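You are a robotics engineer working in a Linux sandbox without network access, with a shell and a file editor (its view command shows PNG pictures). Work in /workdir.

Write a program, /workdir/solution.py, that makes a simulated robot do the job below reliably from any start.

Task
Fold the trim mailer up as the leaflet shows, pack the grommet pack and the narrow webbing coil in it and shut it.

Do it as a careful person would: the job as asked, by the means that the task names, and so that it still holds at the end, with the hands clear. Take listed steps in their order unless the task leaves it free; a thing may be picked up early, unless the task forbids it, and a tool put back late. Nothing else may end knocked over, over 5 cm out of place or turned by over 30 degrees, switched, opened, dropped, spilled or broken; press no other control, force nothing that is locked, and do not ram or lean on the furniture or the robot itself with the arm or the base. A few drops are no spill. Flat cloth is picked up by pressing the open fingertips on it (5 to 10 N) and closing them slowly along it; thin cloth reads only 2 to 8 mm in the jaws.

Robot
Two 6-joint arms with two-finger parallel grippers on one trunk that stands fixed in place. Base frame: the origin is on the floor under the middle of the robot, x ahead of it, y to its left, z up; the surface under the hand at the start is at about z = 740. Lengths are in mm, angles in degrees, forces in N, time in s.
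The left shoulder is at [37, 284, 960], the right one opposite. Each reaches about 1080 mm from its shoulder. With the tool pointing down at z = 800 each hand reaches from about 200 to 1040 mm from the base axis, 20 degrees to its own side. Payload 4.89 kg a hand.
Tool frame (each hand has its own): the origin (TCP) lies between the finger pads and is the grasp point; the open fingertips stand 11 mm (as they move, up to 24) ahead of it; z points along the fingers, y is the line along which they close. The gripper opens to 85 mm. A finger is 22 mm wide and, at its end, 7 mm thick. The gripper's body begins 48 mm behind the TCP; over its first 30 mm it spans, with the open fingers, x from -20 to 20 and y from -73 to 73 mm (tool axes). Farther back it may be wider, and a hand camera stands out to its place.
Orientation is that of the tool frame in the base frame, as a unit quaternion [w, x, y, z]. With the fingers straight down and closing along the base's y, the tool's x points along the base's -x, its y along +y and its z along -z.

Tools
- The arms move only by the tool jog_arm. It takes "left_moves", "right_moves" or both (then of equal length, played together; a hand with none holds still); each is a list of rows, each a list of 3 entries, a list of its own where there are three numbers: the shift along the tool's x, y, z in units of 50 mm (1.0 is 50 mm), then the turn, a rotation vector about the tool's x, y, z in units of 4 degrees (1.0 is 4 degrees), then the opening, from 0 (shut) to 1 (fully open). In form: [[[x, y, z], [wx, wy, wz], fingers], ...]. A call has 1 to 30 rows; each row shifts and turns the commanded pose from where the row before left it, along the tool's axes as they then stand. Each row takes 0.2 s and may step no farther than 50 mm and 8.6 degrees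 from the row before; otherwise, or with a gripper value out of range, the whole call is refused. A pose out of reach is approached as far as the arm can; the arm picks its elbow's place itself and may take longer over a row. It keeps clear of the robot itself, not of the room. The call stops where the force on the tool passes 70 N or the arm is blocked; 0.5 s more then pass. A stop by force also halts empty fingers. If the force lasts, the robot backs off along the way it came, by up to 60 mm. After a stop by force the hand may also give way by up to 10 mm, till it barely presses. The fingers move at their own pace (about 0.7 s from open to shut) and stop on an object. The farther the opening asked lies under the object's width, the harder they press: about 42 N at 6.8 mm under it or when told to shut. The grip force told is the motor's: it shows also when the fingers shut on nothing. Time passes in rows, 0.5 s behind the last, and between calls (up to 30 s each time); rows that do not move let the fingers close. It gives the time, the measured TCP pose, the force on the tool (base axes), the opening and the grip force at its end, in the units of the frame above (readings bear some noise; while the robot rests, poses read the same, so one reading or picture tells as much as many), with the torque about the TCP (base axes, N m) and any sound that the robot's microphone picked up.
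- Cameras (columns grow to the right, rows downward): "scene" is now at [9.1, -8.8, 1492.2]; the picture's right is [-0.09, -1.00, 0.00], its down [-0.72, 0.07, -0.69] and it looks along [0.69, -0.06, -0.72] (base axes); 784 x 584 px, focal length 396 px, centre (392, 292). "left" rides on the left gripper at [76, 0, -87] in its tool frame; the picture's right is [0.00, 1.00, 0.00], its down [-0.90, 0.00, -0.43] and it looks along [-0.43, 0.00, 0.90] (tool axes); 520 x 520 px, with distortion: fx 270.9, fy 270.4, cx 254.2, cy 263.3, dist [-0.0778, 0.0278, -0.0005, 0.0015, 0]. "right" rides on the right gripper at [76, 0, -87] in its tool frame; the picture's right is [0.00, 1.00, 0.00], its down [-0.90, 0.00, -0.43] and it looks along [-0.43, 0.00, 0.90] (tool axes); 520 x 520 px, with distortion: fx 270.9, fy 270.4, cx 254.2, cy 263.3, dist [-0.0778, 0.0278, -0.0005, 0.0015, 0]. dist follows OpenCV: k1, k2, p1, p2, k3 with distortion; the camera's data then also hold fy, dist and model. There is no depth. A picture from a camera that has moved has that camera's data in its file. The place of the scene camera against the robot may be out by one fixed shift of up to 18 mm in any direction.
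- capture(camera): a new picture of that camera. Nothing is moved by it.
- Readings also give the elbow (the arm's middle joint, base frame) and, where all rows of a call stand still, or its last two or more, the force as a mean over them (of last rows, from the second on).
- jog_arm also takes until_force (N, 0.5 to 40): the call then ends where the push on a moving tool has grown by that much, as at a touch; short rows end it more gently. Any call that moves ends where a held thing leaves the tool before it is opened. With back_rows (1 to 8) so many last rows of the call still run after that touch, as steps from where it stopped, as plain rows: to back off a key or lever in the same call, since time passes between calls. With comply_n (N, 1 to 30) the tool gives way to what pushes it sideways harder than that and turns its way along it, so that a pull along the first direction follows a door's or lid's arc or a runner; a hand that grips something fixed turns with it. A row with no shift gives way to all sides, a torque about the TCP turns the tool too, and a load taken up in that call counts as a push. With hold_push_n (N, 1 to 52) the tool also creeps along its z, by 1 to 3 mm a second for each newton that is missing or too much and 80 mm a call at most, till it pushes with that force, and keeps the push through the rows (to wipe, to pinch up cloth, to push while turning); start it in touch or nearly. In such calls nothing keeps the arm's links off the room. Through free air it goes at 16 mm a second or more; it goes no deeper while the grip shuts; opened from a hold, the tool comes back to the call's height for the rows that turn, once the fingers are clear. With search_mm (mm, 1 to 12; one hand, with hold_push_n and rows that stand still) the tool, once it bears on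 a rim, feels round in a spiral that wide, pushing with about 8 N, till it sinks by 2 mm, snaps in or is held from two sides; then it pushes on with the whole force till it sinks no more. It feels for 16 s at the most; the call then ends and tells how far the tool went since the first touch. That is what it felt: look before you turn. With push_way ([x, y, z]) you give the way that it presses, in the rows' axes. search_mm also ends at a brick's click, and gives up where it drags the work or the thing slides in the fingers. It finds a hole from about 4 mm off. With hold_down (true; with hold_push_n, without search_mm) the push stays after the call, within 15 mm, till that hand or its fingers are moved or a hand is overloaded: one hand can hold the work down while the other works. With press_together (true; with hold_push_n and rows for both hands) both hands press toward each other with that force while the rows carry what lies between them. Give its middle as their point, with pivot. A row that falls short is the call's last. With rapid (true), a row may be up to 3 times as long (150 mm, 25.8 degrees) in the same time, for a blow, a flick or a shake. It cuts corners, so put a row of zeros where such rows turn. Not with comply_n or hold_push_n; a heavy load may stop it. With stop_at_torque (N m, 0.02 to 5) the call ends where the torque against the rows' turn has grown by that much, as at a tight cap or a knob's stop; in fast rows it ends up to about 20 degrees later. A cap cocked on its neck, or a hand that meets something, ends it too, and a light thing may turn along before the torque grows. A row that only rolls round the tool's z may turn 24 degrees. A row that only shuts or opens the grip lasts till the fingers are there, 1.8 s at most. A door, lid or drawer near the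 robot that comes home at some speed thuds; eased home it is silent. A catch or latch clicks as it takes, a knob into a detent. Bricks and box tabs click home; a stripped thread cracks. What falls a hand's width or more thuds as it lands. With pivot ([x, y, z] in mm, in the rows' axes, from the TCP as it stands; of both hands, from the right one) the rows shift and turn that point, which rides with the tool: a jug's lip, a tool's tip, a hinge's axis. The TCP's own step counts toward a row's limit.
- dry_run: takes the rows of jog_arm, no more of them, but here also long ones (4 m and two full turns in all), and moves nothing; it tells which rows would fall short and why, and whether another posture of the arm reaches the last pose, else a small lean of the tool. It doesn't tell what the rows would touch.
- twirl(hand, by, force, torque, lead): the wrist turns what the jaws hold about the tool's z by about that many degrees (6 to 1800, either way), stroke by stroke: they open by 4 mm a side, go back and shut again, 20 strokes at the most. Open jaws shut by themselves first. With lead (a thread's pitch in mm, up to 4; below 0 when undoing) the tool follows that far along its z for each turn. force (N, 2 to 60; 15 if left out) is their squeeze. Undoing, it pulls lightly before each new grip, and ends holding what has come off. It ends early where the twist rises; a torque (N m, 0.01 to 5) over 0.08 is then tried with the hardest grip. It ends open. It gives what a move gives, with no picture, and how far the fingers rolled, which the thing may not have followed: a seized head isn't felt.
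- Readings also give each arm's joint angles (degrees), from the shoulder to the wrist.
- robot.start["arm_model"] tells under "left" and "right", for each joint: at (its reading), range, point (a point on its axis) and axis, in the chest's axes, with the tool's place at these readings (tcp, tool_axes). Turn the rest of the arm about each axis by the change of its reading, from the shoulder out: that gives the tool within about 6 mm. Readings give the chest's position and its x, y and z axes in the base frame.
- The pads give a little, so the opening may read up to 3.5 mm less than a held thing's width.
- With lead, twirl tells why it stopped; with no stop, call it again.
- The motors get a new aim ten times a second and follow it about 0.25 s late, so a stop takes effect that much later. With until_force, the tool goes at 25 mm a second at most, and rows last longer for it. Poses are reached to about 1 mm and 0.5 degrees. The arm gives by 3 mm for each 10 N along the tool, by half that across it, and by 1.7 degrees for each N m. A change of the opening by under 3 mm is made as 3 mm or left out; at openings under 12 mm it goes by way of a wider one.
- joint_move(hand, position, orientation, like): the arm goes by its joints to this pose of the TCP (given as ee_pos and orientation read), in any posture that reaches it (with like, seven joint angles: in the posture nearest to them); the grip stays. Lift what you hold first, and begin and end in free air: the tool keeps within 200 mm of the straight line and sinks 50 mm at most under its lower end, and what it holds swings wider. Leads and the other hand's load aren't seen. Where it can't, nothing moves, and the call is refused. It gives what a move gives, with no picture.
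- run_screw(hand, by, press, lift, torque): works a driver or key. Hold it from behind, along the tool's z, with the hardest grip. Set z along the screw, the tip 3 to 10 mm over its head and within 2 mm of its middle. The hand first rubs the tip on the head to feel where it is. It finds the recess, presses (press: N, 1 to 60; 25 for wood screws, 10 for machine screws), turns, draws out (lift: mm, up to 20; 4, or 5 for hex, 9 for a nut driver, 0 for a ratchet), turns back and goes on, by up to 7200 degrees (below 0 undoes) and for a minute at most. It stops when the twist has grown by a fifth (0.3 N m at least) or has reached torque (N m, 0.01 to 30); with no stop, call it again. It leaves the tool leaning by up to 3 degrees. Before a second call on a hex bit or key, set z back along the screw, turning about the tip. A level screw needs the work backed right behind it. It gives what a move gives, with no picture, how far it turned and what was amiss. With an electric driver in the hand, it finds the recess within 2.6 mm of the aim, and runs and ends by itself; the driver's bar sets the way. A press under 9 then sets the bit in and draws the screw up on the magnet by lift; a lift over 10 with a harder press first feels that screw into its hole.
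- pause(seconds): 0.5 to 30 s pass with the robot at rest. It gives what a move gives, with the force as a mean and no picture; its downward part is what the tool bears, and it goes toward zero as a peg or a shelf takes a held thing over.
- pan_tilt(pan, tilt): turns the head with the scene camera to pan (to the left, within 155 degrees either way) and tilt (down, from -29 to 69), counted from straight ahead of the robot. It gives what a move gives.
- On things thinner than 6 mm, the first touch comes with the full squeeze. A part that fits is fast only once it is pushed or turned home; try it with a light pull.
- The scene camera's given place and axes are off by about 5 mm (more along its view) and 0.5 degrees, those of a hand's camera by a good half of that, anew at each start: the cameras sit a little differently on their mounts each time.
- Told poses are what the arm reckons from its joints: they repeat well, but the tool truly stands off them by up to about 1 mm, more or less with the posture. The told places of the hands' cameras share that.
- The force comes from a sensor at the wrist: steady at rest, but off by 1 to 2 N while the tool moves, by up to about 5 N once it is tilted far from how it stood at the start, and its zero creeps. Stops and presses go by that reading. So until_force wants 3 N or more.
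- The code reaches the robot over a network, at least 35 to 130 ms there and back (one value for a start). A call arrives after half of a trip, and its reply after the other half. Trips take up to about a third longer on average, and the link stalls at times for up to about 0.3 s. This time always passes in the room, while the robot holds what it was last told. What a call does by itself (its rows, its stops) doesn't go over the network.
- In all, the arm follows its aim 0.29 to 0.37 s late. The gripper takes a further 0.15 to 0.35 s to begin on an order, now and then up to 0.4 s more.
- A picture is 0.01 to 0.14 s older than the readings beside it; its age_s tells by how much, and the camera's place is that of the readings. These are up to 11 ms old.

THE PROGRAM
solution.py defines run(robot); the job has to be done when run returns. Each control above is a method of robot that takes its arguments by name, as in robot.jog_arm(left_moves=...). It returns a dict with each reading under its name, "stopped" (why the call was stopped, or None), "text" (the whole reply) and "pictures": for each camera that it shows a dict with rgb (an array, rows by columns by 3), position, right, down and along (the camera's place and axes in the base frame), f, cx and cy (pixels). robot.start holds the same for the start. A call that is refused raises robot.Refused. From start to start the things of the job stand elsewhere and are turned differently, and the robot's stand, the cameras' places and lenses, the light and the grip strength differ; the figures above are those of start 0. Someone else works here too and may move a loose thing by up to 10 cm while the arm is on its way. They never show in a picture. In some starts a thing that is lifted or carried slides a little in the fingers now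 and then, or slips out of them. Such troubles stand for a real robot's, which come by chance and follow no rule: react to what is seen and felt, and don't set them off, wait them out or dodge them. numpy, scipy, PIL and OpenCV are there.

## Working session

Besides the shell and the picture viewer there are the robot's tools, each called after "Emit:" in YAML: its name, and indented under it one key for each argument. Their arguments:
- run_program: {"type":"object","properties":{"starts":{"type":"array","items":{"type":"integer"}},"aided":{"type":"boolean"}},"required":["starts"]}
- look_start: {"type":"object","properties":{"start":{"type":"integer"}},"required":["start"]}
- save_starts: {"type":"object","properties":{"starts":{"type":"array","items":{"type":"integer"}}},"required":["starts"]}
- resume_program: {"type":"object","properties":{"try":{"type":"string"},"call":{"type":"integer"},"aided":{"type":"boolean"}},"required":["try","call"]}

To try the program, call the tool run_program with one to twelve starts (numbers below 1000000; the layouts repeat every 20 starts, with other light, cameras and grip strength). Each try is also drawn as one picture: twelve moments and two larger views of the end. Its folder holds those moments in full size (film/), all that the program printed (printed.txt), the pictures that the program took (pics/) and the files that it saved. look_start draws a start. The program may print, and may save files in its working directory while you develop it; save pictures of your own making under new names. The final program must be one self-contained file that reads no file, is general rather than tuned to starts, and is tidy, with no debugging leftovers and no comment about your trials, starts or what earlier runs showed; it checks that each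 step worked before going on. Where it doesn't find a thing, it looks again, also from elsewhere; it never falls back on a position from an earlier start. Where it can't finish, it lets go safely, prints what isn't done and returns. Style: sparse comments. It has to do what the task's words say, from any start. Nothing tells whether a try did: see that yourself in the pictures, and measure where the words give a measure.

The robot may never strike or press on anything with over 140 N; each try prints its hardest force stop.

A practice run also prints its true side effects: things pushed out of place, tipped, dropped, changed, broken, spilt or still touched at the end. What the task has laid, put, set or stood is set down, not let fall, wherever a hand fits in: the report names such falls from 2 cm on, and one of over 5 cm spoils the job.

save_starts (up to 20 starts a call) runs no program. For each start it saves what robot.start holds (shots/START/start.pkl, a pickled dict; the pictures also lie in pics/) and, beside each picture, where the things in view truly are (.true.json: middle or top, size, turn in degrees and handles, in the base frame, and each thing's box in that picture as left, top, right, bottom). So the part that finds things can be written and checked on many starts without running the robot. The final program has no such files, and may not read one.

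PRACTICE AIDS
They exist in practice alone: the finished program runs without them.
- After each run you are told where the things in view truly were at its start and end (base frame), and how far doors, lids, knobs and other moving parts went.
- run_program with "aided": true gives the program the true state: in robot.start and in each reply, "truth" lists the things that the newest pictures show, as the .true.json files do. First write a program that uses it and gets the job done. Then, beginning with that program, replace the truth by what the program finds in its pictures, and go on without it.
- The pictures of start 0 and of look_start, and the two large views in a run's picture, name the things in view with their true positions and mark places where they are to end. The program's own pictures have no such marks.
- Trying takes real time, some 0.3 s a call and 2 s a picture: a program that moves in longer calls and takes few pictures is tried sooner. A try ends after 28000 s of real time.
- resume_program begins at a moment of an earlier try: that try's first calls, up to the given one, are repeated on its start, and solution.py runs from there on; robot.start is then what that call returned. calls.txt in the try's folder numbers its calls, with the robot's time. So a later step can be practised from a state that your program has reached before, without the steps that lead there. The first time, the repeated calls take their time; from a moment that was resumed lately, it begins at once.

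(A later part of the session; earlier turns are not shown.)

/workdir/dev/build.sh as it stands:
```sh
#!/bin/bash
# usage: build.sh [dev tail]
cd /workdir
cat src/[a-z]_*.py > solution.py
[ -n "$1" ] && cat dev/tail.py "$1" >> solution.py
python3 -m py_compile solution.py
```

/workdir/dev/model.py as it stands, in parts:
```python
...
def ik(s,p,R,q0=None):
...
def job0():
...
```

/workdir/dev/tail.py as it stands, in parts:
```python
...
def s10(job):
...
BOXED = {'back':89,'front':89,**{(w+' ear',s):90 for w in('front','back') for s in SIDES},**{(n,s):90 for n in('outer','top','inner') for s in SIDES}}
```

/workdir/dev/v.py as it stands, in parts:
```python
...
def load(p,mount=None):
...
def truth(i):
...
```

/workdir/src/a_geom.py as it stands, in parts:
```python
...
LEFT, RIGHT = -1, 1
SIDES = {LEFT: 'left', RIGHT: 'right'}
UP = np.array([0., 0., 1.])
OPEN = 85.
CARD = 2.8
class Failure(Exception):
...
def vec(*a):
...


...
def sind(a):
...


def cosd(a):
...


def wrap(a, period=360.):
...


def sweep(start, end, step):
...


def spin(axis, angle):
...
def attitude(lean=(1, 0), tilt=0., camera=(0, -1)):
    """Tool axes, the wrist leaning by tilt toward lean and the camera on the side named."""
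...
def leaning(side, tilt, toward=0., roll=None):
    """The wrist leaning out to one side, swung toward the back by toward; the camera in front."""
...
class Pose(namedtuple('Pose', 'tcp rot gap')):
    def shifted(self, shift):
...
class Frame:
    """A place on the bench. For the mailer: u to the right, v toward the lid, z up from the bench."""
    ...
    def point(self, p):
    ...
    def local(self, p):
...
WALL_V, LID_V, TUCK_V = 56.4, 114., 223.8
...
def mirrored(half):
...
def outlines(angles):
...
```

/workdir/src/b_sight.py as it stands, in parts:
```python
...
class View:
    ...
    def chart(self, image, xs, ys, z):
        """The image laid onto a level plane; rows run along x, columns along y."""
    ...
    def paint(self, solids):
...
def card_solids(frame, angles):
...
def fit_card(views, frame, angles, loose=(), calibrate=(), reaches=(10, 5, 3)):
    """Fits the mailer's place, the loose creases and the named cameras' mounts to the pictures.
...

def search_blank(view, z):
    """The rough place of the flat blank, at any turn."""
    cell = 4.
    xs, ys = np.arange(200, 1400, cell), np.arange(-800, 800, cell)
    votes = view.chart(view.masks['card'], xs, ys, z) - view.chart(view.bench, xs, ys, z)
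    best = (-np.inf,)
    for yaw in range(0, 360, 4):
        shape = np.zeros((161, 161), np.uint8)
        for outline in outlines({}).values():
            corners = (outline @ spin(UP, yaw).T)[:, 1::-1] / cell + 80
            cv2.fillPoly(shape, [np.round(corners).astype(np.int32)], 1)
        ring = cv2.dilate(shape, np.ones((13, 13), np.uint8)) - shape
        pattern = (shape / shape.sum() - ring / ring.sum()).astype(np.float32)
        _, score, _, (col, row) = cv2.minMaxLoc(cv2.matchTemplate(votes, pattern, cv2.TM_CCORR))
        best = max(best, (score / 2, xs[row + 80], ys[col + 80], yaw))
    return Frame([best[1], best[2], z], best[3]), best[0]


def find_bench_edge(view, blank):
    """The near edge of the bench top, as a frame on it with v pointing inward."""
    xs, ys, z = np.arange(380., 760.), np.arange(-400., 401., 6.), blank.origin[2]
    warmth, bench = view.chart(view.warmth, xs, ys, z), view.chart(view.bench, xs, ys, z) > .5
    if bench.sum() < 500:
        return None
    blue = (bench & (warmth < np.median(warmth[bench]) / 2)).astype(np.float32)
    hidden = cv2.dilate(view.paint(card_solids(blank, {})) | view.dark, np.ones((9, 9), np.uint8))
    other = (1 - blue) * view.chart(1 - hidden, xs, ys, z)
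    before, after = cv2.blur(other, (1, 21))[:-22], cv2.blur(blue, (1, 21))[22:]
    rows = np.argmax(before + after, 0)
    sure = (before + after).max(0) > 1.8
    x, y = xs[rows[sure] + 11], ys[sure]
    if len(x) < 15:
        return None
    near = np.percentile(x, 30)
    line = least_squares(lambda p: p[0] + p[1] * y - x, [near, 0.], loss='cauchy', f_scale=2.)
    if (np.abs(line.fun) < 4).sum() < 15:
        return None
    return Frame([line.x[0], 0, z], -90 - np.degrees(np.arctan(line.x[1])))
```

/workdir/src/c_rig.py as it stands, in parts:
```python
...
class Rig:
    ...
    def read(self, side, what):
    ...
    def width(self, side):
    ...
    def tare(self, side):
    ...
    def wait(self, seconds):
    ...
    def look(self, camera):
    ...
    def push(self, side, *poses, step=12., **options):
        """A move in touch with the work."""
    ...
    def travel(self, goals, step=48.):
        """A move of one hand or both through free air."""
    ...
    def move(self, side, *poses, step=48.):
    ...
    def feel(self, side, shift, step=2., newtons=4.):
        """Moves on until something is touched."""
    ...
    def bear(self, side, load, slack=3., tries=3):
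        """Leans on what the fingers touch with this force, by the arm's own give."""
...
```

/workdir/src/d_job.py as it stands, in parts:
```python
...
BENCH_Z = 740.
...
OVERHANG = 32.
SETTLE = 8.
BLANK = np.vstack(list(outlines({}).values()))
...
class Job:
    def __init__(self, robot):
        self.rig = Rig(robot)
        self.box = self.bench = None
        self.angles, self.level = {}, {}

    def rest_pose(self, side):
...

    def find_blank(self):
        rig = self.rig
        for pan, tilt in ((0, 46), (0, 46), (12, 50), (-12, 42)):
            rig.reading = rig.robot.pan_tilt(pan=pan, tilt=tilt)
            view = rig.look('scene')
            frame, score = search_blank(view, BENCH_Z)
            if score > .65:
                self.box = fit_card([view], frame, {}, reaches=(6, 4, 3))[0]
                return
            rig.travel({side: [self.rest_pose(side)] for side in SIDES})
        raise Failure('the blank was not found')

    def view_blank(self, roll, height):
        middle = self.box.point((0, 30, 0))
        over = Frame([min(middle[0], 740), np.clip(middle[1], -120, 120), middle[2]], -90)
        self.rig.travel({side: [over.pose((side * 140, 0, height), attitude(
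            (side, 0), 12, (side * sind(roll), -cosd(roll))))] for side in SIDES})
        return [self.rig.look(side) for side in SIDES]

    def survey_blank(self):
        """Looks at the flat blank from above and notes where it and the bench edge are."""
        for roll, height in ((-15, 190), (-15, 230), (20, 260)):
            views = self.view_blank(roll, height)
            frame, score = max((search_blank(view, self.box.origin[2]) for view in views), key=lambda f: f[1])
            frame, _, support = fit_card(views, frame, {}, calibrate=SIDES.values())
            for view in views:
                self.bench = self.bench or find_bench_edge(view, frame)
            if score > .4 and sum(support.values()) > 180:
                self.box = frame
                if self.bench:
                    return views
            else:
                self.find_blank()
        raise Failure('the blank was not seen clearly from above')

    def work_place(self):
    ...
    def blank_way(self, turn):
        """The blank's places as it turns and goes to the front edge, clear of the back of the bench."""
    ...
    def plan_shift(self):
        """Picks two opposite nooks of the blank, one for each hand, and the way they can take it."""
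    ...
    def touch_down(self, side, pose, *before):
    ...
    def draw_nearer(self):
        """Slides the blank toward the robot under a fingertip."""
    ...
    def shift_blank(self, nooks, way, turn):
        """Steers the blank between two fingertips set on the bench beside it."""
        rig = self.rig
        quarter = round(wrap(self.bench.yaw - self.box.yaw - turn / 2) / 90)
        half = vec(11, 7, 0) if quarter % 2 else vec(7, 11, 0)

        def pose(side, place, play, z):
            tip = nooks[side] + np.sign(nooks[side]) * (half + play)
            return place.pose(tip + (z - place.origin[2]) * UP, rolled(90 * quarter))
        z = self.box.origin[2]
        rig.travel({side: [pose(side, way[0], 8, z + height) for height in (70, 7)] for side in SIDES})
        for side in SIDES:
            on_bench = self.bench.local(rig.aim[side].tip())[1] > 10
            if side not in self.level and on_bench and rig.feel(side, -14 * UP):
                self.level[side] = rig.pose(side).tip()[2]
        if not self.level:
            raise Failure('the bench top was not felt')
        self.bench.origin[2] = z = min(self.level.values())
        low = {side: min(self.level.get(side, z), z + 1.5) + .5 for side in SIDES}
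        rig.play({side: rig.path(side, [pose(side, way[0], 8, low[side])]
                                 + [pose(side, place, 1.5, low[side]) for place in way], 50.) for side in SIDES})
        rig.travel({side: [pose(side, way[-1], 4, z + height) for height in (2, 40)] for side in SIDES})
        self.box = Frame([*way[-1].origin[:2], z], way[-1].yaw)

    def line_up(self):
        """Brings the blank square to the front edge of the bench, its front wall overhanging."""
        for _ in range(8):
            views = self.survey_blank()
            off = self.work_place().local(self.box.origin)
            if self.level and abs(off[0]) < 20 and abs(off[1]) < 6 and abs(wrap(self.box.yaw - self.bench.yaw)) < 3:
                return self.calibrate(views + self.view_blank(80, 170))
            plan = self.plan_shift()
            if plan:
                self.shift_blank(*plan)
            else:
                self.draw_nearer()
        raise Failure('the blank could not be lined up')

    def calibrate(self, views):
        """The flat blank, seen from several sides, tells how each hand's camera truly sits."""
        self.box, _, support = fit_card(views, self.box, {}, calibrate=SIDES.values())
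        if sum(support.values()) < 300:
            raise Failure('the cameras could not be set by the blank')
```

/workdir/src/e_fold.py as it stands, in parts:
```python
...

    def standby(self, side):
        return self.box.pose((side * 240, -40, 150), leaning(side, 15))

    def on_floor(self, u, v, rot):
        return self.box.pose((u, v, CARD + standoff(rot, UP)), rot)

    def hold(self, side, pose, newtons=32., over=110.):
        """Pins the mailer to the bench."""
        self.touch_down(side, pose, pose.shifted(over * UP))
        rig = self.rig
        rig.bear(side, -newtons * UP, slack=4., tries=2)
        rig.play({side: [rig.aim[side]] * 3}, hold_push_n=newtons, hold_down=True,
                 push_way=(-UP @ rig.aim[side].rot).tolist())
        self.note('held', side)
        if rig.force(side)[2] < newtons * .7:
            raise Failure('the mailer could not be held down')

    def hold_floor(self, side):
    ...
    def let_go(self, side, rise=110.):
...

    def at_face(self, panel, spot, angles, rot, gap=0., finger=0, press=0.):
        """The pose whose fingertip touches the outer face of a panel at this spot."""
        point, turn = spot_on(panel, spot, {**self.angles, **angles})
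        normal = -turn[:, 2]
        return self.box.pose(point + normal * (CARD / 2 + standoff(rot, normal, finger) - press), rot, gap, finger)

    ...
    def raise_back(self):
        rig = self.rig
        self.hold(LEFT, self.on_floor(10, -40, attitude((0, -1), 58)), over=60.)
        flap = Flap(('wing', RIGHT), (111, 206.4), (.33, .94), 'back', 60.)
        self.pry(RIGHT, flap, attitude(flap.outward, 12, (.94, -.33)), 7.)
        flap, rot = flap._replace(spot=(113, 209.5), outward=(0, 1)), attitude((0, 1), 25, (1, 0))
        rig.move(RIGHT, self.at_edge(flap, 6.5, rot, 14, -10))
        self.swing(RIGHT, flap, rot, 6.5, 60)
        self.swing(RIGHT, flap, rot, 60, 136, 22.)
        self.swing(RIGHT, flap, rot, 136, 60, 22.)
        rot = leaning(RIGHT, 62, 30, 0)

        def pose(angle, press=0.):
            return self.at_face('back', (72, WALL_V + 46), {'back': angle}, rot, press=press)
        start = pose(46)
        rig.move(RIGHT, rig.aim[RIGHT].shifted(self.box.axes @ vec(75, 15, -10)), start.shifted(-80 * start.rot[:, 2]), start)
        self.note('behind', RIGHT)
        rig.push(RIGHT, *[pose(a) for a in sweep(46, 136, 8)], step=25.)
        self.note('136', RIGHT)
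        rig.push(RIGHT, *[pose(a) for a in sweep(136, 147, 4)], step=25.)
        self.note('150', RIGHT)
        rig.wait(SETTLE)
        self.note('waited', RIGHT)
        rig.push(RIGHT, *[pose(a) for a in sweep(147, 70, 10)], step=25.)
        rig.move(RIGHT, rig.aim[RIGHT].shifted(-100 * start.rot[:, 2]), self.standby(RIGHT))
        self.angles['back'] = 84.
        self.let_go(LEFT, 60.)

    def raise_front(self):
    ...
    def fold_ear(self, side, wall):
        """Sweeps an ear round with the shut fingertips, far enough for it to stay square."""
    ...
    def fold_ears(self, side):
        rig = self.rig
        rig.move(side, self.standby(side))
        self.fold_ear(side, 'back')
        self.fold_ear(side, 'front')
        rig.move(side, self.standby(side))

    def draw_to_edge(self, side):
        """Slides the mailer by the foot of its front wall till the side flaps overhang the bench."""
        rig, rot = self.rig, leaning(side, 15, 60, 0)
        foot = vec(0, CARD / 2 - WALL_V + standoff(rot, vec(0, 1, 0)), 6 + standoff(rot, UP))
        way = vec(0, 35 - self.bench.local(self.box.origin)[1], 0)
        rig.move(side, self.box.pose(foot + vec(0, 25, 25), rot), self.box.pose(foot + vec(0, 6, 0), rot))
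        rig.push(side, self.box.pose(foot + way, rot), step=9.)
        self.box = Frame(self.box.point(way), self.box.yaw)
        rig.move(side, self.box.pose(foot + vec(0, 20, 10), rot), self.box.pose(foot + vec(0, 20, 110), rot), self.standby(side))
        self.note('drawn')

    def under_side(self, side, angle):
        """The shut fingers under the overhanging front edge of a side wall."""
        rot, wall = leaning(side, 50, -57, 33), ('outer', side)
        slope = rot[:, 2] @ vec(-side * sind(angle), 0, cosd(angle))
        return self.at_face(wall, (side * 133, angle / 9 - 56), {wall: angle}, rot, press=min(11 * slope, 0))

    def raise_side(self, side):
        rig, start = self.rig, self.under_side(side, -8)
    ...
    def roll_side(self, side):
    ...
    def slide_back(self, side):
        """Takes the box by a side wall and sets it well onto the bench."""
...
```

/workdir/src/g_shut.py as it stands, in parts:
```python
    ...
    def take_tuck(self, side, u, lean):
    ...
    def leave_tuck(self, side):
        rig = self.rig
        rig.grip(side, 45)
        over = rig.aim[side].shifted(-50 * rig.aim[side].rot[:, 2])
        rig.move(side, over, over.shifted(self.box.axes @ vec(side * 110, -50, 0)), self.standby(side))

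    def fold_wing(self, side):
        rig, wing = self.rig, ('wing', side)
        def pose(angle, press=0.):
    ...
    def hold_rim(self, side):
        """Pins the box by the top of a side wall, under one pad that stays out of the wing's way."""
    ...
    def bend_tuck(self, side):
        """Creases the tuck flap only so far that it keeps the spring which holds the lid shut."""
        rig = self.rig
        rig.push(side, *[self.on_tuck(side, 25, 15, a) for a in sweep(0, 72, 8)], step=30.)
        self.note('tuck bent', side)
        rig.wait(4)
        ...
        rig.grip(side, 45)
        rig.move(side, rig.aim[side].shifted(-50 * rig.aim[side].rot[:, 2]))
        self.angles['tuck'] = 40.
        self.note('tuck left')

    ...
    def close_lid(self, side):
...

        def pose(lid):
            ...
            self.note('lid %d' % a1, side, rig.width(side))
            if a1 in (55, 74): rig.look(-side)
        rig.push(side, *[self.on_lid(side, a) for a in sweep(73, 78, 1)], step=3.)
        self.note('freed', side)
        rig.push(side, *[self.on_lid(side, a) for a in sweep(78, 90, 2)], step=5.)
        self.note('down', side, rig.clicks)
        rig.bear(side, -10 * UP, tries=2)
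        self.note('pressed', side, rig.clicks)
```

View /workdir/z.png

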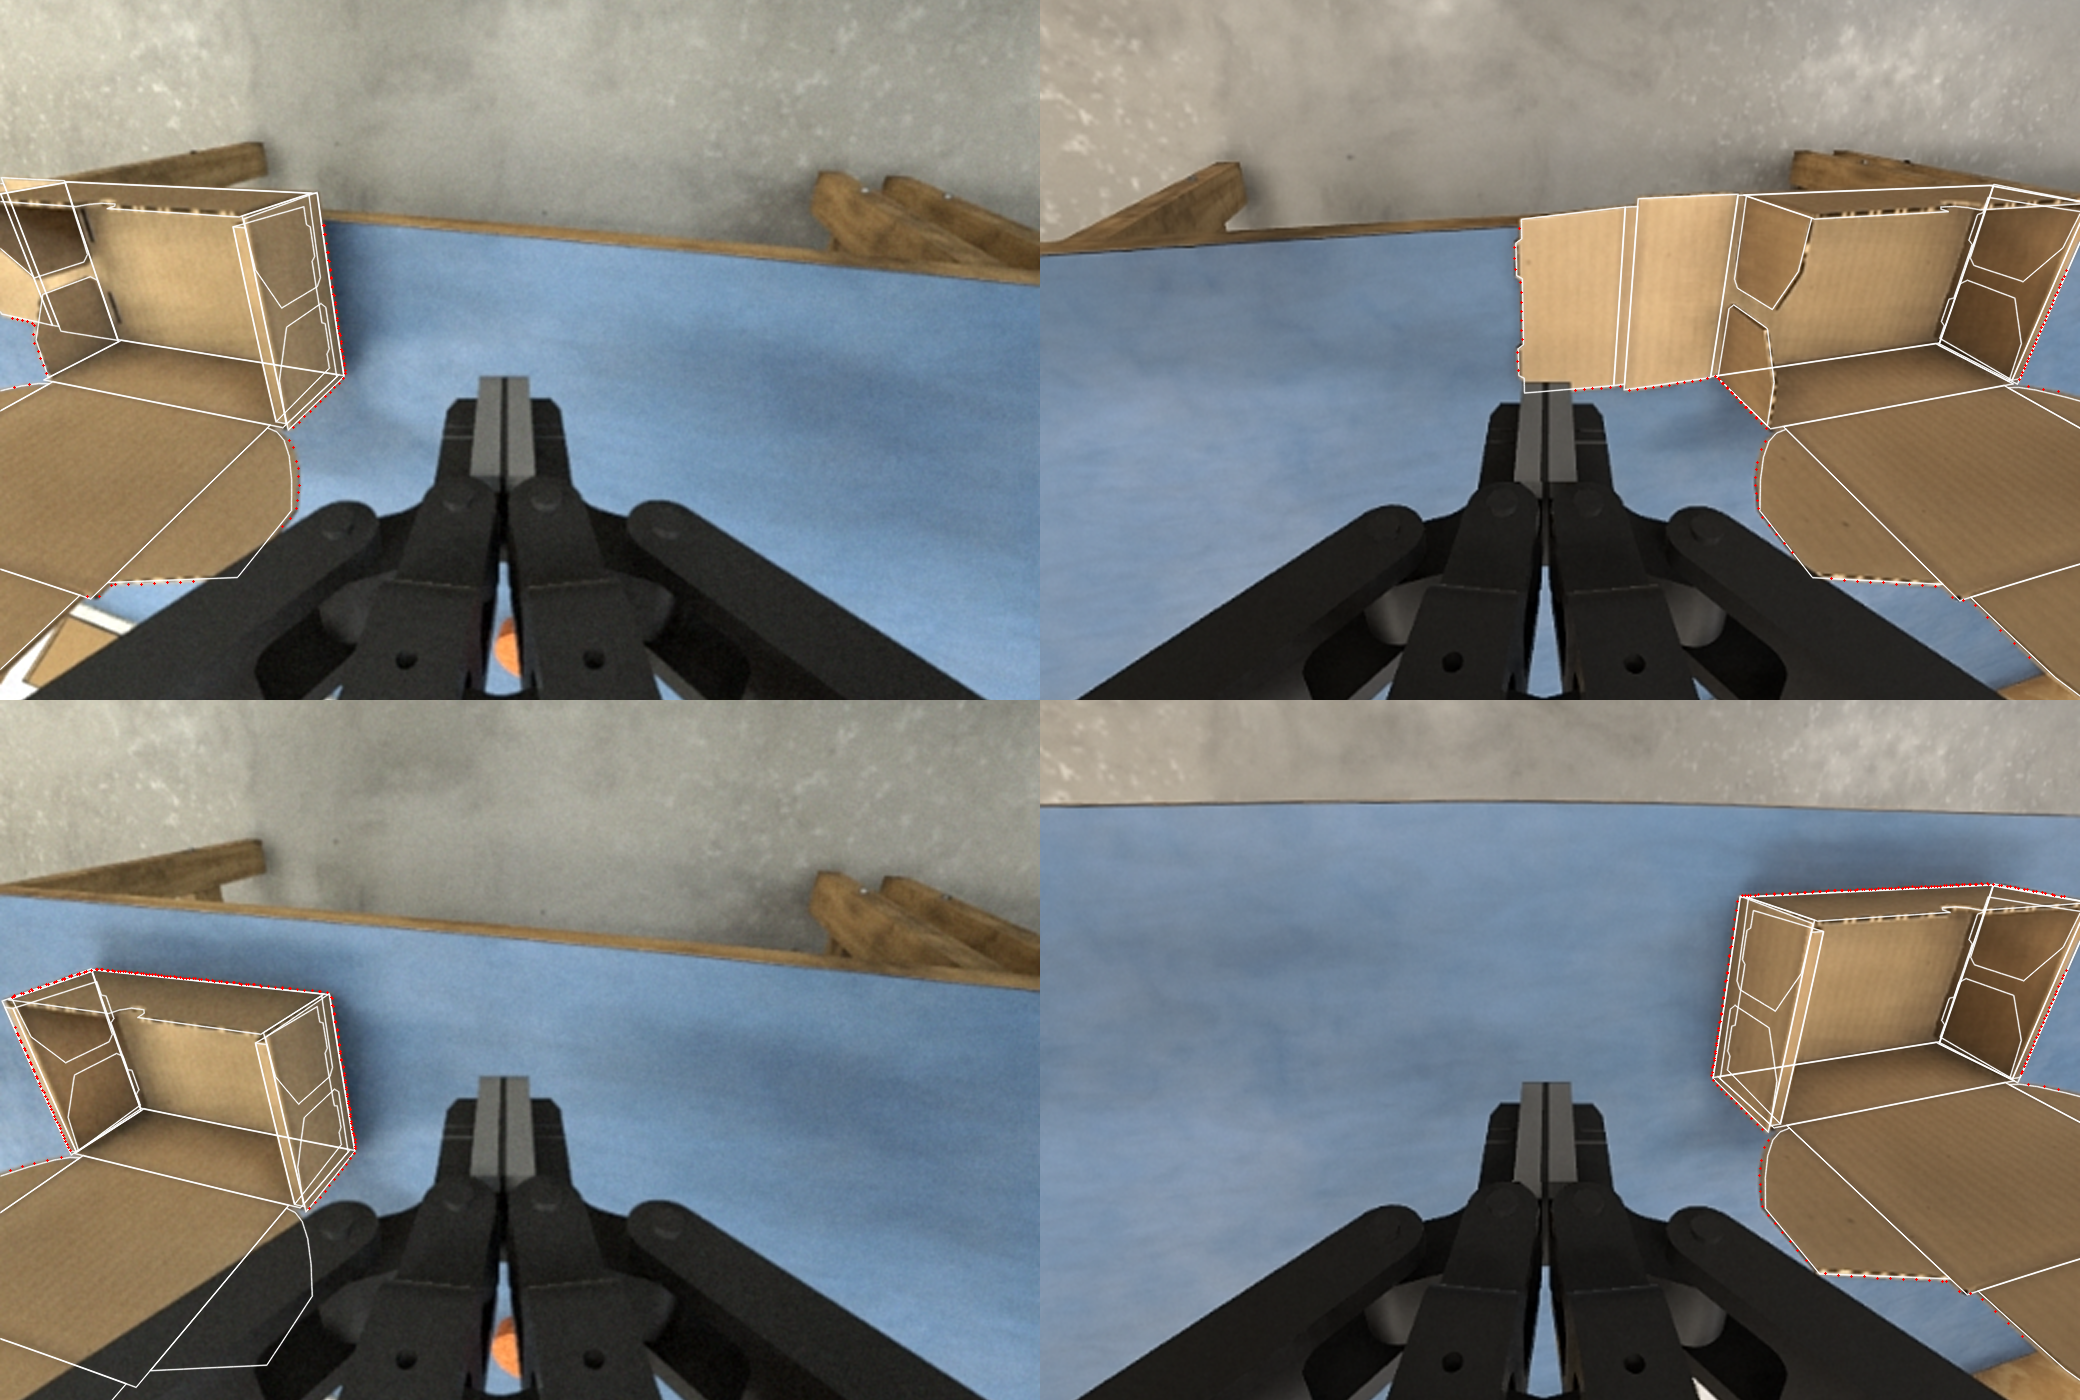

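```bash
cd /workdir; cat > dev/t13.py <<'E'
exec(open('/workdir/dev/model.py').read())
J=job0()
def grasp(side,c,yaw,pack,extra,up,gap=85):
    sh=vec(60,-side*420,0)-[*c,0]; facing=np.degrees(np.arctan2(sh[1],sh[0]))+90
    y=facing+wrap(yaw-facing,180) if pack else facing
    F=Frame([*c,740],y); s=np.sign(F.local(vec(60,-side*420,740))[0])
    rot=spin((0,1,0),s*extra)@attitude((0,-1),18)
    return F.pose((0,0,7.5+up),rot,gap),wrap(y-facing),np.linalg.norm(sh)
for i in range(20):
    T={t['name']:t for t in json.load(open('shots/%d/pics/000_scene.true.json'%i))['things']}
    out=[]
    for n,side in(('grommet pack',RIGHT),('narrow webbing coil',LEFT)):
        t=T[n]
        for up in (0,100):
            p,d,r=grasp(side,t['centre'][:2],t['yaw'],side>0,0,up); q,e=ik(side,p.tcp,p.rot)
            out.append('d%4.0f r%4.0f el%4.0f e%3.0f'%(d,r,q[3],e))
    print(i,T['grommet pack']['size'],T['narrow webbing coil']['size'],' | '.join(out))
for d in (-90,-60,-30,0,30,60,90):
  L=[]
  for extra in (0,8,15):
    for r in range(820,1100,10):
        p,_,_=grasp(RIGHT,(60+r*cosd(8),-420+r*sind(8)),-82+d*.999,True,extra,90); q,e=ik(RIGHT,p.tcp,p.rot)
        if e>1 or q[3]<15: break
    L.append(r-10)
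  print(d,L)
E
python3 dev/t13.py
```

```text
0 [52.0, 80.0, 17.0] [56.0, 56.0, 16.0] d -77 r 788 el  72 e  0 | d -77 r 788 el  69 e  0 | d   0 r 787 el  85 e  0 | d   0 r 787 el  84 e  0
1 [52.0, 80.0, 17.0] [56.0, 56.0, 16.0] d  54 r 777 el  81 e  0 | d  54 r 777 el  78 e  0 | d   0 r 852 el  71 e  0 | d   0 r 852 el  69 e  0
2 [52.0, 80.0, 17.0] [56.0, 56.0, 16.0] d  83 r 882 el  41 e  0 | d  83 r 882 el  36 e  0 | d   0 r 774 el  88 e  0 | d   0 r 774 el  87 e  0
3 [52.0, 80.0, 17.0] [56.0, 56.0, 16.0] d -11 r 794 el  84 e  0 | d -11 r 794 el  82 e  0 | d   0 r 849 el  71 e  0 | d   0 r 849 el  70 e  0
4 [52.0, 80.0, 17.0] [56.0, 56.0, 16.0] d  90 r 870 el  42 e  0 | d  90 r 870 el  37 e  0 | d   0 r 834 el  75 e  0 | d   0 r 834 el  73 e  0
5 [52.0, 80.0, 17.0] [56.0, 56.0, 16.0] d -84 r 713 el  86 e  0 | d -84 r 713 el  84 e  0 | d   0 r 764 el  90 e  0 | d   0 r 764 el  89 e  0
6 [52.0, 80.0, 17.0] [56.0, 56.0, 16.0] d -37 r 668 el 105 e  0 | d -37 r 668 el 103 e  0 | d   0 r 779 el  87 e  0 | d   0 r 779 el  86 e  0
7 [52.0, 80.0, 17.0] [56.0, 56.0, 16.0] d -37 r 925 el  44 e  0 | d -37 r 925 el  42 e  0 | d   0 r 754 el  92 e  0 | d   0 r 754 el  91 e  0
8 [52.0, 80.0, 17.0] [56.0, 56.0, 16.0] d  -8 r 747 el  93 e  0 | d  -8 r 747 el  92 e  0 | d   0 r 856 el  70 e  0 | d   0 r 856 el  68 e  0
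9 [52.0, 80.0, 17.0] [56.0, 56.0, 16.0] d  43 r 917 el  46 e  0 | d  43 r 917 el  43 e  0 | d   0 r 857 el  69 e  0 | d   0 r 857 el  68 e  0
10 [52.0, 80.0, 17.0] [56.0, 56.0, 16.0] d -29 r 870 el  63 e  0 | d -29 r 870 el  61 e  0 | d   0 r 824 el  77 e  0 | d   0 r 824 el  76 e  0
11 [52.0, 80.0, 17.0] [56.0, 56.0, 16.0] d   2 r 825 el  77 e  0 | d   2 r 825 el  75 e  0 | d   0 r 926 el  50 e  0 | d   0 r 926 el  47 e  0
12 [52.0, 80.0, 17.0] [56.0, 56.0, 16.0] d -10 r 725 el  98 e  0 | d -10 r 725 el  96 e  0 | d   0 r 768 el  89 e  0 | d   0 r 768 el  88 e  0
13 [52.0, 80.0, 17.0] [56.0, 56.0, 16.0] d -21 r 803 el  81 e  0 | d -21 r 803 el  79 e  0 | d   0 r 663 el 109 e  0 | d   0 r 663 el 107 e  0
14 [52.0, 80.0, 17.0] [56.0, 56.0, 16.0] d -25 r 790 el  83 e  0 | d -25 r 790 el  81 e  0 | d   0 r 787 el  85 e  0 | d   0 r 787 el  84 e  0
15 [52.0, 80.0, 17.0] [56.0, 56.0, 16.0] d -32 r 717 el  97 e  0 | d -32 r 717 el  95 e  0 | d   0 r 871 el  66 e  0 | d   0 r 871 el  64 e  0
16 [52.0, 80.0, 17.0] [56.0, 56.0, 16.0] d -83 r 873 el  44 e  0 | d -83 r 873 el  40 e  0 | d   0 r 866 el  67 e  0 | d   0 r 866 el  65 e  0
17 [52.0, 80.0, 17.0] [56.0, 56.0, 16.0] d -11 r 888 el  61 e  0 | d -11 r 888 el  59 e  0 | d   0 r 775 el  88 e  0 | d   0 r 775 el  86 e  0
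18 [52.0, 80.0, 17.0] [56.0, 56.0, 16.0] d  15 r 899 el  57 e  0 | d  15 r 899 el  55 e  0 | d   0 r 907 el  56 e  0 | d   0 r 907 el  54 e  0
19 [52.0, 80.0, 17.0] [56.0, 56.0, 16.0] d -58 r 812 el  72 e  0 | d -58 r 812 el  69 e  0 | d   0 r 624 el 116 e  0 | d   0 r 624 el 114 e  0
-90 [900, 940, 970]
-60 [940, 970, 1000]
-30 [970, 990, 1000]
0 [980, 980, 980]
30 [970, 990, 1000]
60 [940, 970, 1000]
90 [900, 940, 970]
```

```bash
cd /workdir; python3 - <<'E'
s=open('src/b_sight.py').read()
a=s.index("def search_blank("); b=s.index("def find_bench_edge(")
s=s[:a]+'''def filling(views, frame, angles):
    """The share of the model's shape that shows card, of all that shows card or bench."""
    card = bench = 1
    for view in views:
        model = cv2.erode(view.paint(card_solids(frame, angles)), np.ones((3, 3), np.uint8)) > 0
        card, bench = card + view.masks['card'][model].sum(), bench + view.bench[model].sum()
    return card / (card + bench)


def search_card(view, frame, angles, turns=range(0, 360, 4)):
    """The rough place of the mailer anywhere on the bench, and how well it matches there."""
    cell, half, z, eye = 4., 100, frame.origin[2], view.eye()
    xs, ys = np.arange(100, 1450, cell), np.arange(-850, 850, cell)
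    votes = view.chart(view.masks['card'], xs, ys, z) - view.chart(view.bench, xs, ys, z)
    best = (-np.inf,)
    for turn in turns:
        shape = np.zeros((2 * half + 1,) * 2, np.uint8)
        for outline in outlines(angles).values():
            rays = Frame(frame.origin, frame.yaw + turn).point(outline) - eye
            shadow = eye + rays * (z - eye[2]) / rays[:, 2:] - frame.origin
            cv2.fillPoly(shape, [np.round(shadow[:, 1::-1] / cell + half).astype(np.int32)], 1)
        ring = cv2.dilate(shape, np.ones((13, 13), np.uint8)) - shape
        pattern = (shape / shape.sum() - ring / ring.sum()).astype(np.float32)
        _, score, _, (col, row) = cv2.minMaxLoc(cv2.matchTemplate(votes, pattern, cv2.TM_CCORR))
        best = max(best, (score / 2, xs[row + half], ys[col + half], frame.yaw + turn))
    return Frame([best[1], best[2], z], best[3]), best[0]


Article = namedtuple('Article', 'name mask width length height slot')
ARTICLES = (Article('grommet pack', 'pack', 52., 80., 17., RIGHT),
            Article('webbing coil', 'coil', 56., 56., 16., LEFT))


def find_article(view, article, z, slack):
    """The place of an article lying flat at height z, with u across its width, if all of it shows."""
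    cell = 3.
    xs, ys = np.arange(500., 1120., cell), np.arange(-660., 660., cell)
    seen = (view.chart(view.masks[article.mask], xs, ys, z + article.height) > .5).astype(np.uint8)
    seen = cv2.morphologyEx(seen, cv2.MORPH_OPEN, np.ones((2, 2), np.uint8))
    _, labels, stats, centres = cv2.connectedComponentsWithStats(cv2.dilate(seen, np.ones((3, 3), np.uint8)))
    for k in 1 + np.argsort(-stats[1:, cv2.CC_STAT_AREA])[:3]:
        window = np.arange(-75., 75.)
        near_x, near_y = xs[0] + cell * centres[k, 1] + window, ys[0] + cell * centres[k, 0] + window
        blob = cv2.remap((labels == k).astype(np.uint8), *np.float32(np.meshgrid(
            (near_y - ys[0]) / cell, (near_x - xs[0]) / cell)), cv2.INTER_NEAREST)
        rows, cols = np.nonzero(blob & (view.chart(view.masks[article.mask], near_x, near_y, z + article.height) > .5))
        if len(rows) < 600:
            continue
        # The footprint is what the silhouette covers at the height of both the top and the bottom.
        top = cv2.convexHull(np.float32(np.c_[near_x[rows], near_y[cols]]))[:, 0]
        eye = view.eye()
        bottom = np.float32(eye[:2] + (top - eye[:2]) * (eye[2] - z) / (eye[2] - z - article.height))
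        area, foot = cv2.intersectConvexConvex(top, bottom)
        if area < 600:
            continue
        centre, size, yaw = cv2.minAreaRect(foot)
        if np.abs(np.sort(size) - (article.width, article.length)).max() < slack:
            return Frame([*centre, z], yaw + 90 * (size[0] > size[1]))
    return None


'''+s[b:]
open('src/b_sight.py','w').write(s)
E
cat > dev/t14.py <<'E'
exec(open('/workdir/dev/v.py').read())
for i in range(20):
    T=truth(i); v=load('/workdir/shots/%d/pics/000_scene'%i); t=time.time()
    F,sc=search_card(v,Frame([700,0,740],0),{}); F=fit_card([v],F,{},reaches=(6,4,3))[0]; m=T['trim mailer']
    d=vec(*m['centre'][:2],740)-F.origin; v.mount[:3]+=d@v.axes
    o=['%d %.2f %s %.1f fill %.2f'%(i,sc,d[:2].round(),wrap(F.yaw-m['yaw']),filling([v],Frame(F.origin+d,F.yaw),{}))]
    for a,n in zip(ARTICLES,('grommet pack','narrow webbing coil')):
        P=find_article(v,a,740,16)
        o.append('none' if P is None else '%s %.0f'%((P.origin[:2]-T[n]['centre'][:2]).round(),wrap(P.yaw-T[n]['yaw'],180)))
    print(*o,'%.1fs'%(time.time()-t),sep=' | ')
E
python3 dev/t14.py
```

```text
0 0.82 [-1. -3.] 0.3 fill 1.00 | [ 9. -3.] -1 | [-0.  2.] 42 | 0.9s
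1 0.84 [-10.  21.] -0.1 fill 1.00 | [ 4. -2.] 1 | none | 0.8s
2 0.83 [ 4. -1.] -0.5 fill 1.00 | [-3. -0.] 0 | [ 2. -1.] 59 | 0.7s
3 0.93 [-14. -16.] 0.5 fill 1.00 | [ 6. -2.] 1 | none | 0.6s
4 0.92 [ -3. -19.] 0.5 fill 1.00 | [0. 0.] 0 | [3. 2.] -90 | 0.6s
5 0.91 [15. -3.] -0.3 fill 1.00 | [-2.  3.] -1 | [-0. -1.] 70 | 0.6s
6 0.88 [-3.  6.] 0.2 fill 1.00 | [ 2. -5.] 0 | [ 2. -0.] 38 | 0.6s
7 0.83 [ -1. -15.] -0.1 fill 1.00 | [-1.  0.] -1 | [2. 2.] -9 | 0.6s
8 0.88 [7. 3.] -0.1 fill 1.00 | [-1.  1.] -2 | none | 0.8s
9 0.81 [-18.  -1.] -0.2 fill 1.00 | [ 5. -2.] -3 | [1. 1.] 57 | 0.8s
10 0.90 [-9.  3.] 0.1 fill 1.00 | [-0. -1.] -1 | [5. 1.] -55 | 0.8s
11 0.91 [-1. -9.] -0.4 fill 1.00 | [2. 2.] 1 | none | 0.6s
12 0.91 [-4.  9.] 0.6 fill 1.00 | [4. 1.] 1 | [-2. -3.] -34 | 0.6s
13 0.82 [1. 4.] -0.0 fill 1.00 | [ 6. -3.] 1 | [2. 5.] 83 | 0.6s
14 0.88 [-9. 13.] 0.3 fill 1.00 | [ 7. -2.] 0 | [-3. -0.] 43 | 0.6s
15 0.80 [-15.   5.] -0.6 fill 1.00 | [-0. -4.] -2 | [3. 1.] 59 | 0.6s
16 0.80 [-17. -21.] -0.3 fill 1.00 | [12. -8.] 3 | none | 0.5s
17 0.86 [-22.  -4.] 0.3 fill 1.00 | [ 5. -2.] 1 | [6. 5.] -67 | 0.6s
18 0.93 [ 3. -1.] 0.1 fill 1.00 | [ 1. -1.] 0 | [ 1. -1.] -89 | 0.5s
19 0.80 [-22.  -1.] -0.2 fill 1.00 | [ 6. -2.] 0 | [1. 4.] 55 | 0.5s
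```

```bash
cd /workdir; python3 - <<'E'
s=open('src/d_job.py').read()
s=s.replace('''        self.box = self.bench = None
        self.angles, self.level = {}, {}
''','''        self.box, self.bench, self.holder = Frame([700, 0, BENCH_Z], 0), None, None
        self.angles, self.level, self.places, self.packed = {}, {}, {}, []
''')
a=s.index("    def find_blank("); b=s.index("    def view_blank(")
s=s[:a]+'''    def look_over(self):
        """A picture from the head, which also tells where the articles now lie."""
        view = self.rig.look('scene')
        for article in ARTICLES:
            self.places[article] = find_article(view, article, self.box.origin[2], 14) or self.places.get(article)
        return view

    def find_blank(self):
        rig = self.rig
        rig.travel({side: [self.rest_pose(side)] for side in SIDES})
        for pan, tilt in ((0, 46), (12, 50), (-12, 42)):
            rig.reading = rig.robot.pan_tilt(pan=pan, tilt=tilt)
            view = self.look_over()
            frame, score = search_card(view, self.box, {})
            if score > .65:
                self.box = fit_card([view], frame, {}, reaches=(6, 4, 3))[0]
                return view
        raise Failure('the blank was not found')

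'''+s[b:]
s=s.replace("frame, score = max((search_blank(view, self.box.origin[2]) for view in views), key=lambda f: f[1])","frame, score = max((search_card(view, self.box, {}) for view in views), key=lambda found: found[1])")
s=s.replace('''        for side in SIDES:
            on_bench =''','''        if filling([rig.look(side) for side in SIDES], self.box, {}) < .96:
            return rig.travel({side: [rig.aim[side].shifted(60 * UP)] for side in SIDES})
        for side in SIDES:
            on_bench =''')
a=s.index("    def line_up(")
s=s[:a]+'''    def line_up(self):
        """Brings the blank square to the front edge of the bench, its front wall overhanging."""
        scene, rough = self.find_blank(), self.box
        for attempt in range(10):
            views = self.survey_blank()
            if not attempt and np.linalg.norm(self.box.origin - rough.origin) < 40:
                scene.mount[:3] += (self.box.origin - rough.origin) @ scene.axes
            self.note('surveyed', None, self.box.origin, round(self.box.yaw, 1))
            if self.clear_way(self.blank_way(wrap(self.bench.yaw - self.box.yaw))):
                continue
            off = self.work_place().local(self.box.origin)
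            if self.level and abs(off[0]) < 20 and abs(off[1]) < 6 and abs(wrap(self.box.yaw - self.bench.yaw)) < 3:
                views += self.view_blank(80, 170)
                self.box, _, support = fit_card(views, self.box, {}, calibrate=SIDES.values())
                self.note('calibrated', None, sum(support.values()), filling(views, self.box, {}))
                if sum(support.values()) > 300 and filling(views, self.box, {}) > .97:
                    return
            elif plan := self.plan_shift():
                self.shift_blank(*plan)
            else:
                self.draw_nearer()
        raise Failure('the blank could not be lined up')

    def standby(self, side):
        return self.box.pose((side * 240, -40, 150), leaning(side, 15))

    def stand_by(self):
        """Takes the hands that hold nothing to where they see the mailer; returns which they are."""
        free = [side for side in SIDES if side != self.holder]
        goals = {side: [self.standby(side)] for side in free
                 if np.linalg.norm(self.rig.aim[side].tcp - self.standby(side).tcp) > 15}
        if goals:
            self.rig.travel(goals)
        return free

    def locate(self, *loose):
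        """Finds the mailer anew, with the true angles of the loose creases."""
        for _ in range(3):
            views = [self.rig.look(side) for side in self.stand_by()]
            scene = self.look_over()
            frame, angles, support = fit_card(views, self.box, self.angles, loose)
            self.note('located', None, frame.origin[:2], round(frame.yaw, 1), {k: round(angles[k]) for k in loose},
                      sum(support.values()), round(filling(views, frame, angles), 3), round(filling([scene], frame, angles), 3))
            self.dump(views + [scene], frame, angles)
            if sum(support.values()) > 25 * len(views) and filling(views, frame, angles) > .9:
                self.box, self.angles = frame, angles
                return
            self.unpin()
            self.box = search_card(scene, self.box, self.angles, range(-45, 46, 3))[0]
        raise Failure('the mailer was not seen in the shape it should have')
'''
open('src/d_job.py','w').write(s)

s=open('src/e_fold.py').read()
a=s.index("    def standby("); b=s.index("    def on_floor(")
s=s[:a]+s[b:]
s=s.replace('''        self.touch_down(side, pose, pose.shifted(over * UP))
        rig = self.rig
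''','''        rig, self.holder = self.rig, side
        self.touch_down(side, pose, pose.shifted(over * UP))
''')
s=s.replace('''    def at_face(''','''    def unpin(self):
        if self.holder:
            side, self.holder = self.holder, None
            self.let_go(side)

    def at_face(''')
s=s.replace("        self.let_go(LEFT, 60.)\n","        self.holder = None\n        self.let_go(LEFT, 60.)\n")
s=s.replace('''        rig = self.rig
        rig.move(side, self.standby(side))
        self.fold_ear(side, 'back')
        self.fold_ear(side, 'front')
        rig.move(side, self.standby(side))
''','''        self.fold_ear(side, 'back')
        self.fold_ear(side, 'front')

    def square_walls(self, side):
        """Pushes the front and back walls upright again; the work on the ears leaves them leaning out."""
        rig = self.rig

        def front(angle):
            return self.at_face('front', (side * 55, -WALL_V - 42), {'front': angle}, attitude((side * .5, -1), 30))

        def back(angle):
            return self.at_face('back', (side * 72, WALL_V + 42), {'back': angle}, leaning(side, 62, 30, 0))
        behind = back(62).shifted(-80 * back(62).rot[:, 2])
        for pose, way in ((front, [front(58).shifted(70 * UP)]),
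                          (back, [behind.shifted(self.box.axes @ vec(side * 40, -20, 30)), behind])):
            rig.move(side, *way, pose(60))
            rig.push(side, *map(pose, sweep(60, 94, 9)), step=20.)
            rig.wait(2)
            rig.push(side, *map(pose, sweep(94, 60, 17)), step=25.)
            rig.move(side, *way[::-1], self.standby(side))
        self.angles.update(front=85., back=85.)
''')
open('src/e_fold.py','w').write(s)
s=open('src/g_shut.py').read()
s=s.replace("sweep(78, 90, 2)","sweep(78, 92, 2)").replace('''        rig.bear(side, -10 * UP, tries=2)
        self.note('pressed', side, rig.clicks)
''','''        rig.wait(2)
        rig.move(side, rig.aim[side].shifted(60 * UP))
        self.angles.update(lid=90., tuck=90.)
''').replace("            if a1 in (55, 74): rig.look(-side)\n","").replace("self.angles['tuck'] = 40.","self.angles['tuck'] = 39.")
open('src/g_shut.py','w').write(s)
E
cat > src/f_pack.py <<'E'

    # ------------------------------------------------------------ the articles

    def spot(self, article):
        """Finds an article roughly: from the head, and failing that from the hands."""
        rig, z = self.rig, self.box.origin[2]
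        for spread in (0, 450, 260, 380):
            views = []
            if spread:
                rig.travel({side: [self.bench.pose((side * spread, 260 - spread / 2, 300), leaning(side, 20, -60, 0), OPEN)]
                            for side in SIDES})
                views = [rig.look(side) for side in SIDES]
            for view in [*views, rig.look('scene')]:
                if place := find_article(view, article, z, 14):
                    return place
        raise Failure(f'the {article.name} was not found')

    def reach_for(self, side, article, place):
        """The grip across an article, and how far it leans; a far one is reached with more lean."""
        home = vec(60, -side * 420, place.origin[2]) - place.origin
        facing = np.degrees(np.arctan2(home[1], home[0])) + 90
        twist = wrap(place.yaw - facing, 180) if article.length > article.width else 0.
        extra = np.interp(np.linalg.norm(home), (860, 980), (0, 15))
        lean = 18 + extra * cosd(twist)
        rot = spin((0, 1, 0), -extra * sind(twist)) @ attitude((0, -1), lean)
        return Frame(place.origin, facing + twist).pose((0, 0, GRIP_Z), rot, article.width), lean

    def beside(self, side, point, z):
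        """A point on the way round the mailer, abreast of the given one."""
        u, v, _ = self.box.local(point)
        return self.box.point((side * max(side * u, 280), v, z))

    def pick(self, article):
        """Takes an article up a little; returns the hand and its lean."""
        rig, place = self.rig, self.places.get(article) or self.spot(article)
        side = RIGHT if self.box.local(place.origin)[0] * np.sign(-sind(self.box.yaw)) > 0 and self.angles else (
            RIGHT if place.origin[1] < 0 else LEFT)
        for _ in range(6):
            grip, lean = self.reach_for(side, article, place)
            over = grip._replace(gap=OPEN).shifted(-100 * grip.rot[:, 2])
            far = self.angles and np.linalg.norm(over.tcp - rig.aim[side].tcp) > 150
            rig.move(side, *[over._replace(tcp=self.beside(side, over.tcp, 140))] * bool(far), over)
            seen = find_article(rig.look(side), article, place.origin[2], 7)
            self.note('over', side, article.name, place.origin, seen and (seen.origin, round(seen.yaw)))
            if not seen:
                rig.move(side, over._replace(tcp=self.beside(side, over.tcp, 170)) if self.angles else over.shifted(80 * UP))
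                place = self.spot(article)
                continue
            moved, place = np.linalg.norm(seen.origin - place.origin), seen
            if moved > 25:
                continue
            grip, lean = self.reach_for(side, article, place)
            grip = grip._replace(gap=OPEN)
            rig.move(side, grip.shifted(-45 * grip.rot[:, 2]))
            touched = rig.push(side, grip, step=5., until_force=6.)
            self.note('down', side, touched)
            if not touched and abs(rig.grip(side, 0) - article.width) < 6:
                self.note('gripped', side, rig.width(side))
                rig.push(side, rig.aim[side].shifted(25 * UP), step=13.)
                if self.holds(side, article):
                    return side, lean
            rig.grip(side, OPEN)
            rig.move(side, rig.aim[side].shifted(-60 * grip.rot[:, 2]))
        raise Failure(f'the {article.name} could not be picked up')

    def holds(self, side, article):
        return abs(self.rig.width(side) - article.width) < 9

    def carry(self, side, article, *poses):
        """Carries an article; tells whether it is still in the fingers."""
        rig = self.rig
        stopped = rig.push(side, *[pose._replace(gap=0.) for pose in poses], step=35.)
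        rig.tare(side)
        self.note('carried', side, rig.width(side))
        return not stopped and self.holds(side, article)

    def set_down(self, side, article, pose):
        rig = self.rig
        if self.carry(side, article, pose.shifted(14 * UP)):
            rig.feel(side, -22 * UP, step=3.)
        self.note('set', side, rig.width(side))
        rig.grip(side, article.width + 12)
        rig.move(side, rig.aim[side].shifted(-30 * rig.aim[side].rot[:, 2]), rig.aim[side].shifted(
            -30 * rig.aim[side].rot[:, 2] + 75 * UP))

    def clear_way(self, way=()):
        """Sets aside an article that lies where the card or the hands will pass."""
        work = self.work_place() if way else self.box
        shapes = [place.point(outline) for place in [work, *way] for outline in outlines({}).values()]
        shapes.append(work.point([(u, v, 0) for u, v in mirrored([(240, -113), (240, 110)])]))

        def room(point):
            return -max(cv2.pointPolygonTest(np.float32(shape[:, :2]), (point[0], point[1]), True) for shape in shapes)
        for article in ARTICLES:
            place = self.places[article] = self.places.get(article) or self.spot(article)
            self.note('room', None, article.name, round(room(place.origin)))
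            if room(place.origin) < article.length / 2 + 25:
                side, lean = self.pick(article)
                others = [self.places[other].origin for other in ARTICLES if other != article and self.places.get(other)]
                spots = [self.bench.point((side * u, v, 0)) for u in (370, 430, 490) for v in (190, 110, 270)]
                spot = max(spots, key=lambda p: min(90, room(p), *[np.linalg.norm(p - other) - 50 for other in others]))
                self.places[article] = Frame(spot, self.bench.yaw)
                pose = self.places[article].pose((0, 0, GRIP_Z), attitude((0, -1), lean), article.width)
                if self.carry(side, article, pose.shifted(25 * UP)):
                    self.set_down(side, article, pose)
                else:
                    self.rig.move(side, self.rig.aim[side].shifted(80 * UP))
                    self.places[article] = None
                return True
        return False

    def pack(self, article):
        """Lays an article in its half of the box, the hand tipped inward so that it clears the wall."""
        rig = self.rig
        side, lean = self.pick(article)
        rot = spin((0, 1, 0), -12 * article.slot) @ attitude((0, -1), lean)

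        def pose(u, z):
            return self.box.pose((u, 4, z), rot, article.width)
        low = rig.aim[side]._replace(rot=self.box.axes @ attitude((0, -1), lean))
        way = [rig.aim[side]._replace(tcp=self.beside(side, low.tcp, self.box.local(low.tcp)[2])),
               low._replace(tcp=pose(side * 230, 35).tcp), pose(side * 170, 100), pose(37 * article.slot, 100)]
        if self.carry(side, article, *way):
            self.set_down(side, article, pose(37 * article.slot, CARD + GRIP_Z + 5.5))
        else:
            rig.move(side, rig.aim[side].shifted(80 * UP))
        rig.move(side, pose(37 * article.slot, 120)._replace(gap=OPEN))
        seen = find_article(rig.look(side), article, self.box.origin[2] + CARD, 9)
        self.note('packed', side, seen and (self.box.local(seen.origin), round(seen.yaw - self.box.yaw)))
        self.packed.append(article)
E
cat > src/h_run.py <<'E'

    # ------------------------------------------------------------ the whole job

    def fold_up(self):
        self.locate()
        self.raise_back()
        self.locate('back', 'lid')
        self.raise_front()
        self.locate('front')
        self.fold_ears(RIGHT)
        self.unpin()
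        self.locate('front', 'back')
        self.draw_to_edge(LEFT)
        self.locate('front', 'back')
        self.hold_floor(RIGHT)
        self.fold_ears(LEFT)
        self.locate('front', 'back')
        self.square_walls(LEFT)
        self.locate('front', 'back')
        self.raise_side(LEFT)
        self.roll_side(LEFT)
        self.unpin()
        self.locate()
        self.hold_floor(LEFT)
        self.raise_side(RIGHT)
        self.roll_side(RIGHT)
        self.unpin()
        self.locate()
        self.slide_back(RIGHT)

    def finish(self):
        for article in ARTICLES:
            self.locate('lid')
            self.pack(article)
        for side in SIDES:
            self.locate('lid')
            self.take_tuck(-side, 25, 15)
            self.fold_wing(side)
            self.leave_tuck(-side)
        self.locate('lid')
        self.hold_rim(RIGHT)
        self.take_tuck(LEFT, 25, 15)
        self.bend_tuck(LEFT)
        self.close_lid(LEFT)
        self.unpin()
        self.locate('lid')
E
sed -i 's/^SETTLE = 8.$/SETTLE = 8.\nGRIP_Z = 7.5/' src/d_job.py
cat >> dev/tail.py <<'E'
import pickle
COUNT = [0]
def dump(self, views, frame, angles):
    COUNT[0] += 1
    D = T(self.rig)
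    pickle.dump(dict(t=self.rig.reading['time_s'], views=[(v.name, v.mount.copy(), v.rgb.astype(np.uint8), v.place, v.axes, v.focal, v.centre, v.dist) for v in views], frame=(frame.origin, frame.yaw), prior=(self.box.origin, self.box.yaw), angles=dict(angles), expect=dict(self.angles), truth=D), open('loc%03d.pkl' % self.rig.reading['time_s'], 'wb'))
Job.dump = dump
def items(rig):
    D = T(rig)
    return ' '.join('%s%s y%d t%d' % (n[:4], [int(a) for a in D[n]['centre']], D[n]['yaw'], D[n]['tilt']) for n in ('grommet pack', 'narrow webbing coil') if n in D)
E
cat > dev/e1.py <<'E'

@guarded
def run(job, rig):
    s10(job)
    job.box = Frame([651, 2., 739.9], -89.)
    job.angles = dict(BOXED)
    job.finish()
    print(items(rig))
E
dev/build.sh dev/e1.py
```

```text
(no output)
```

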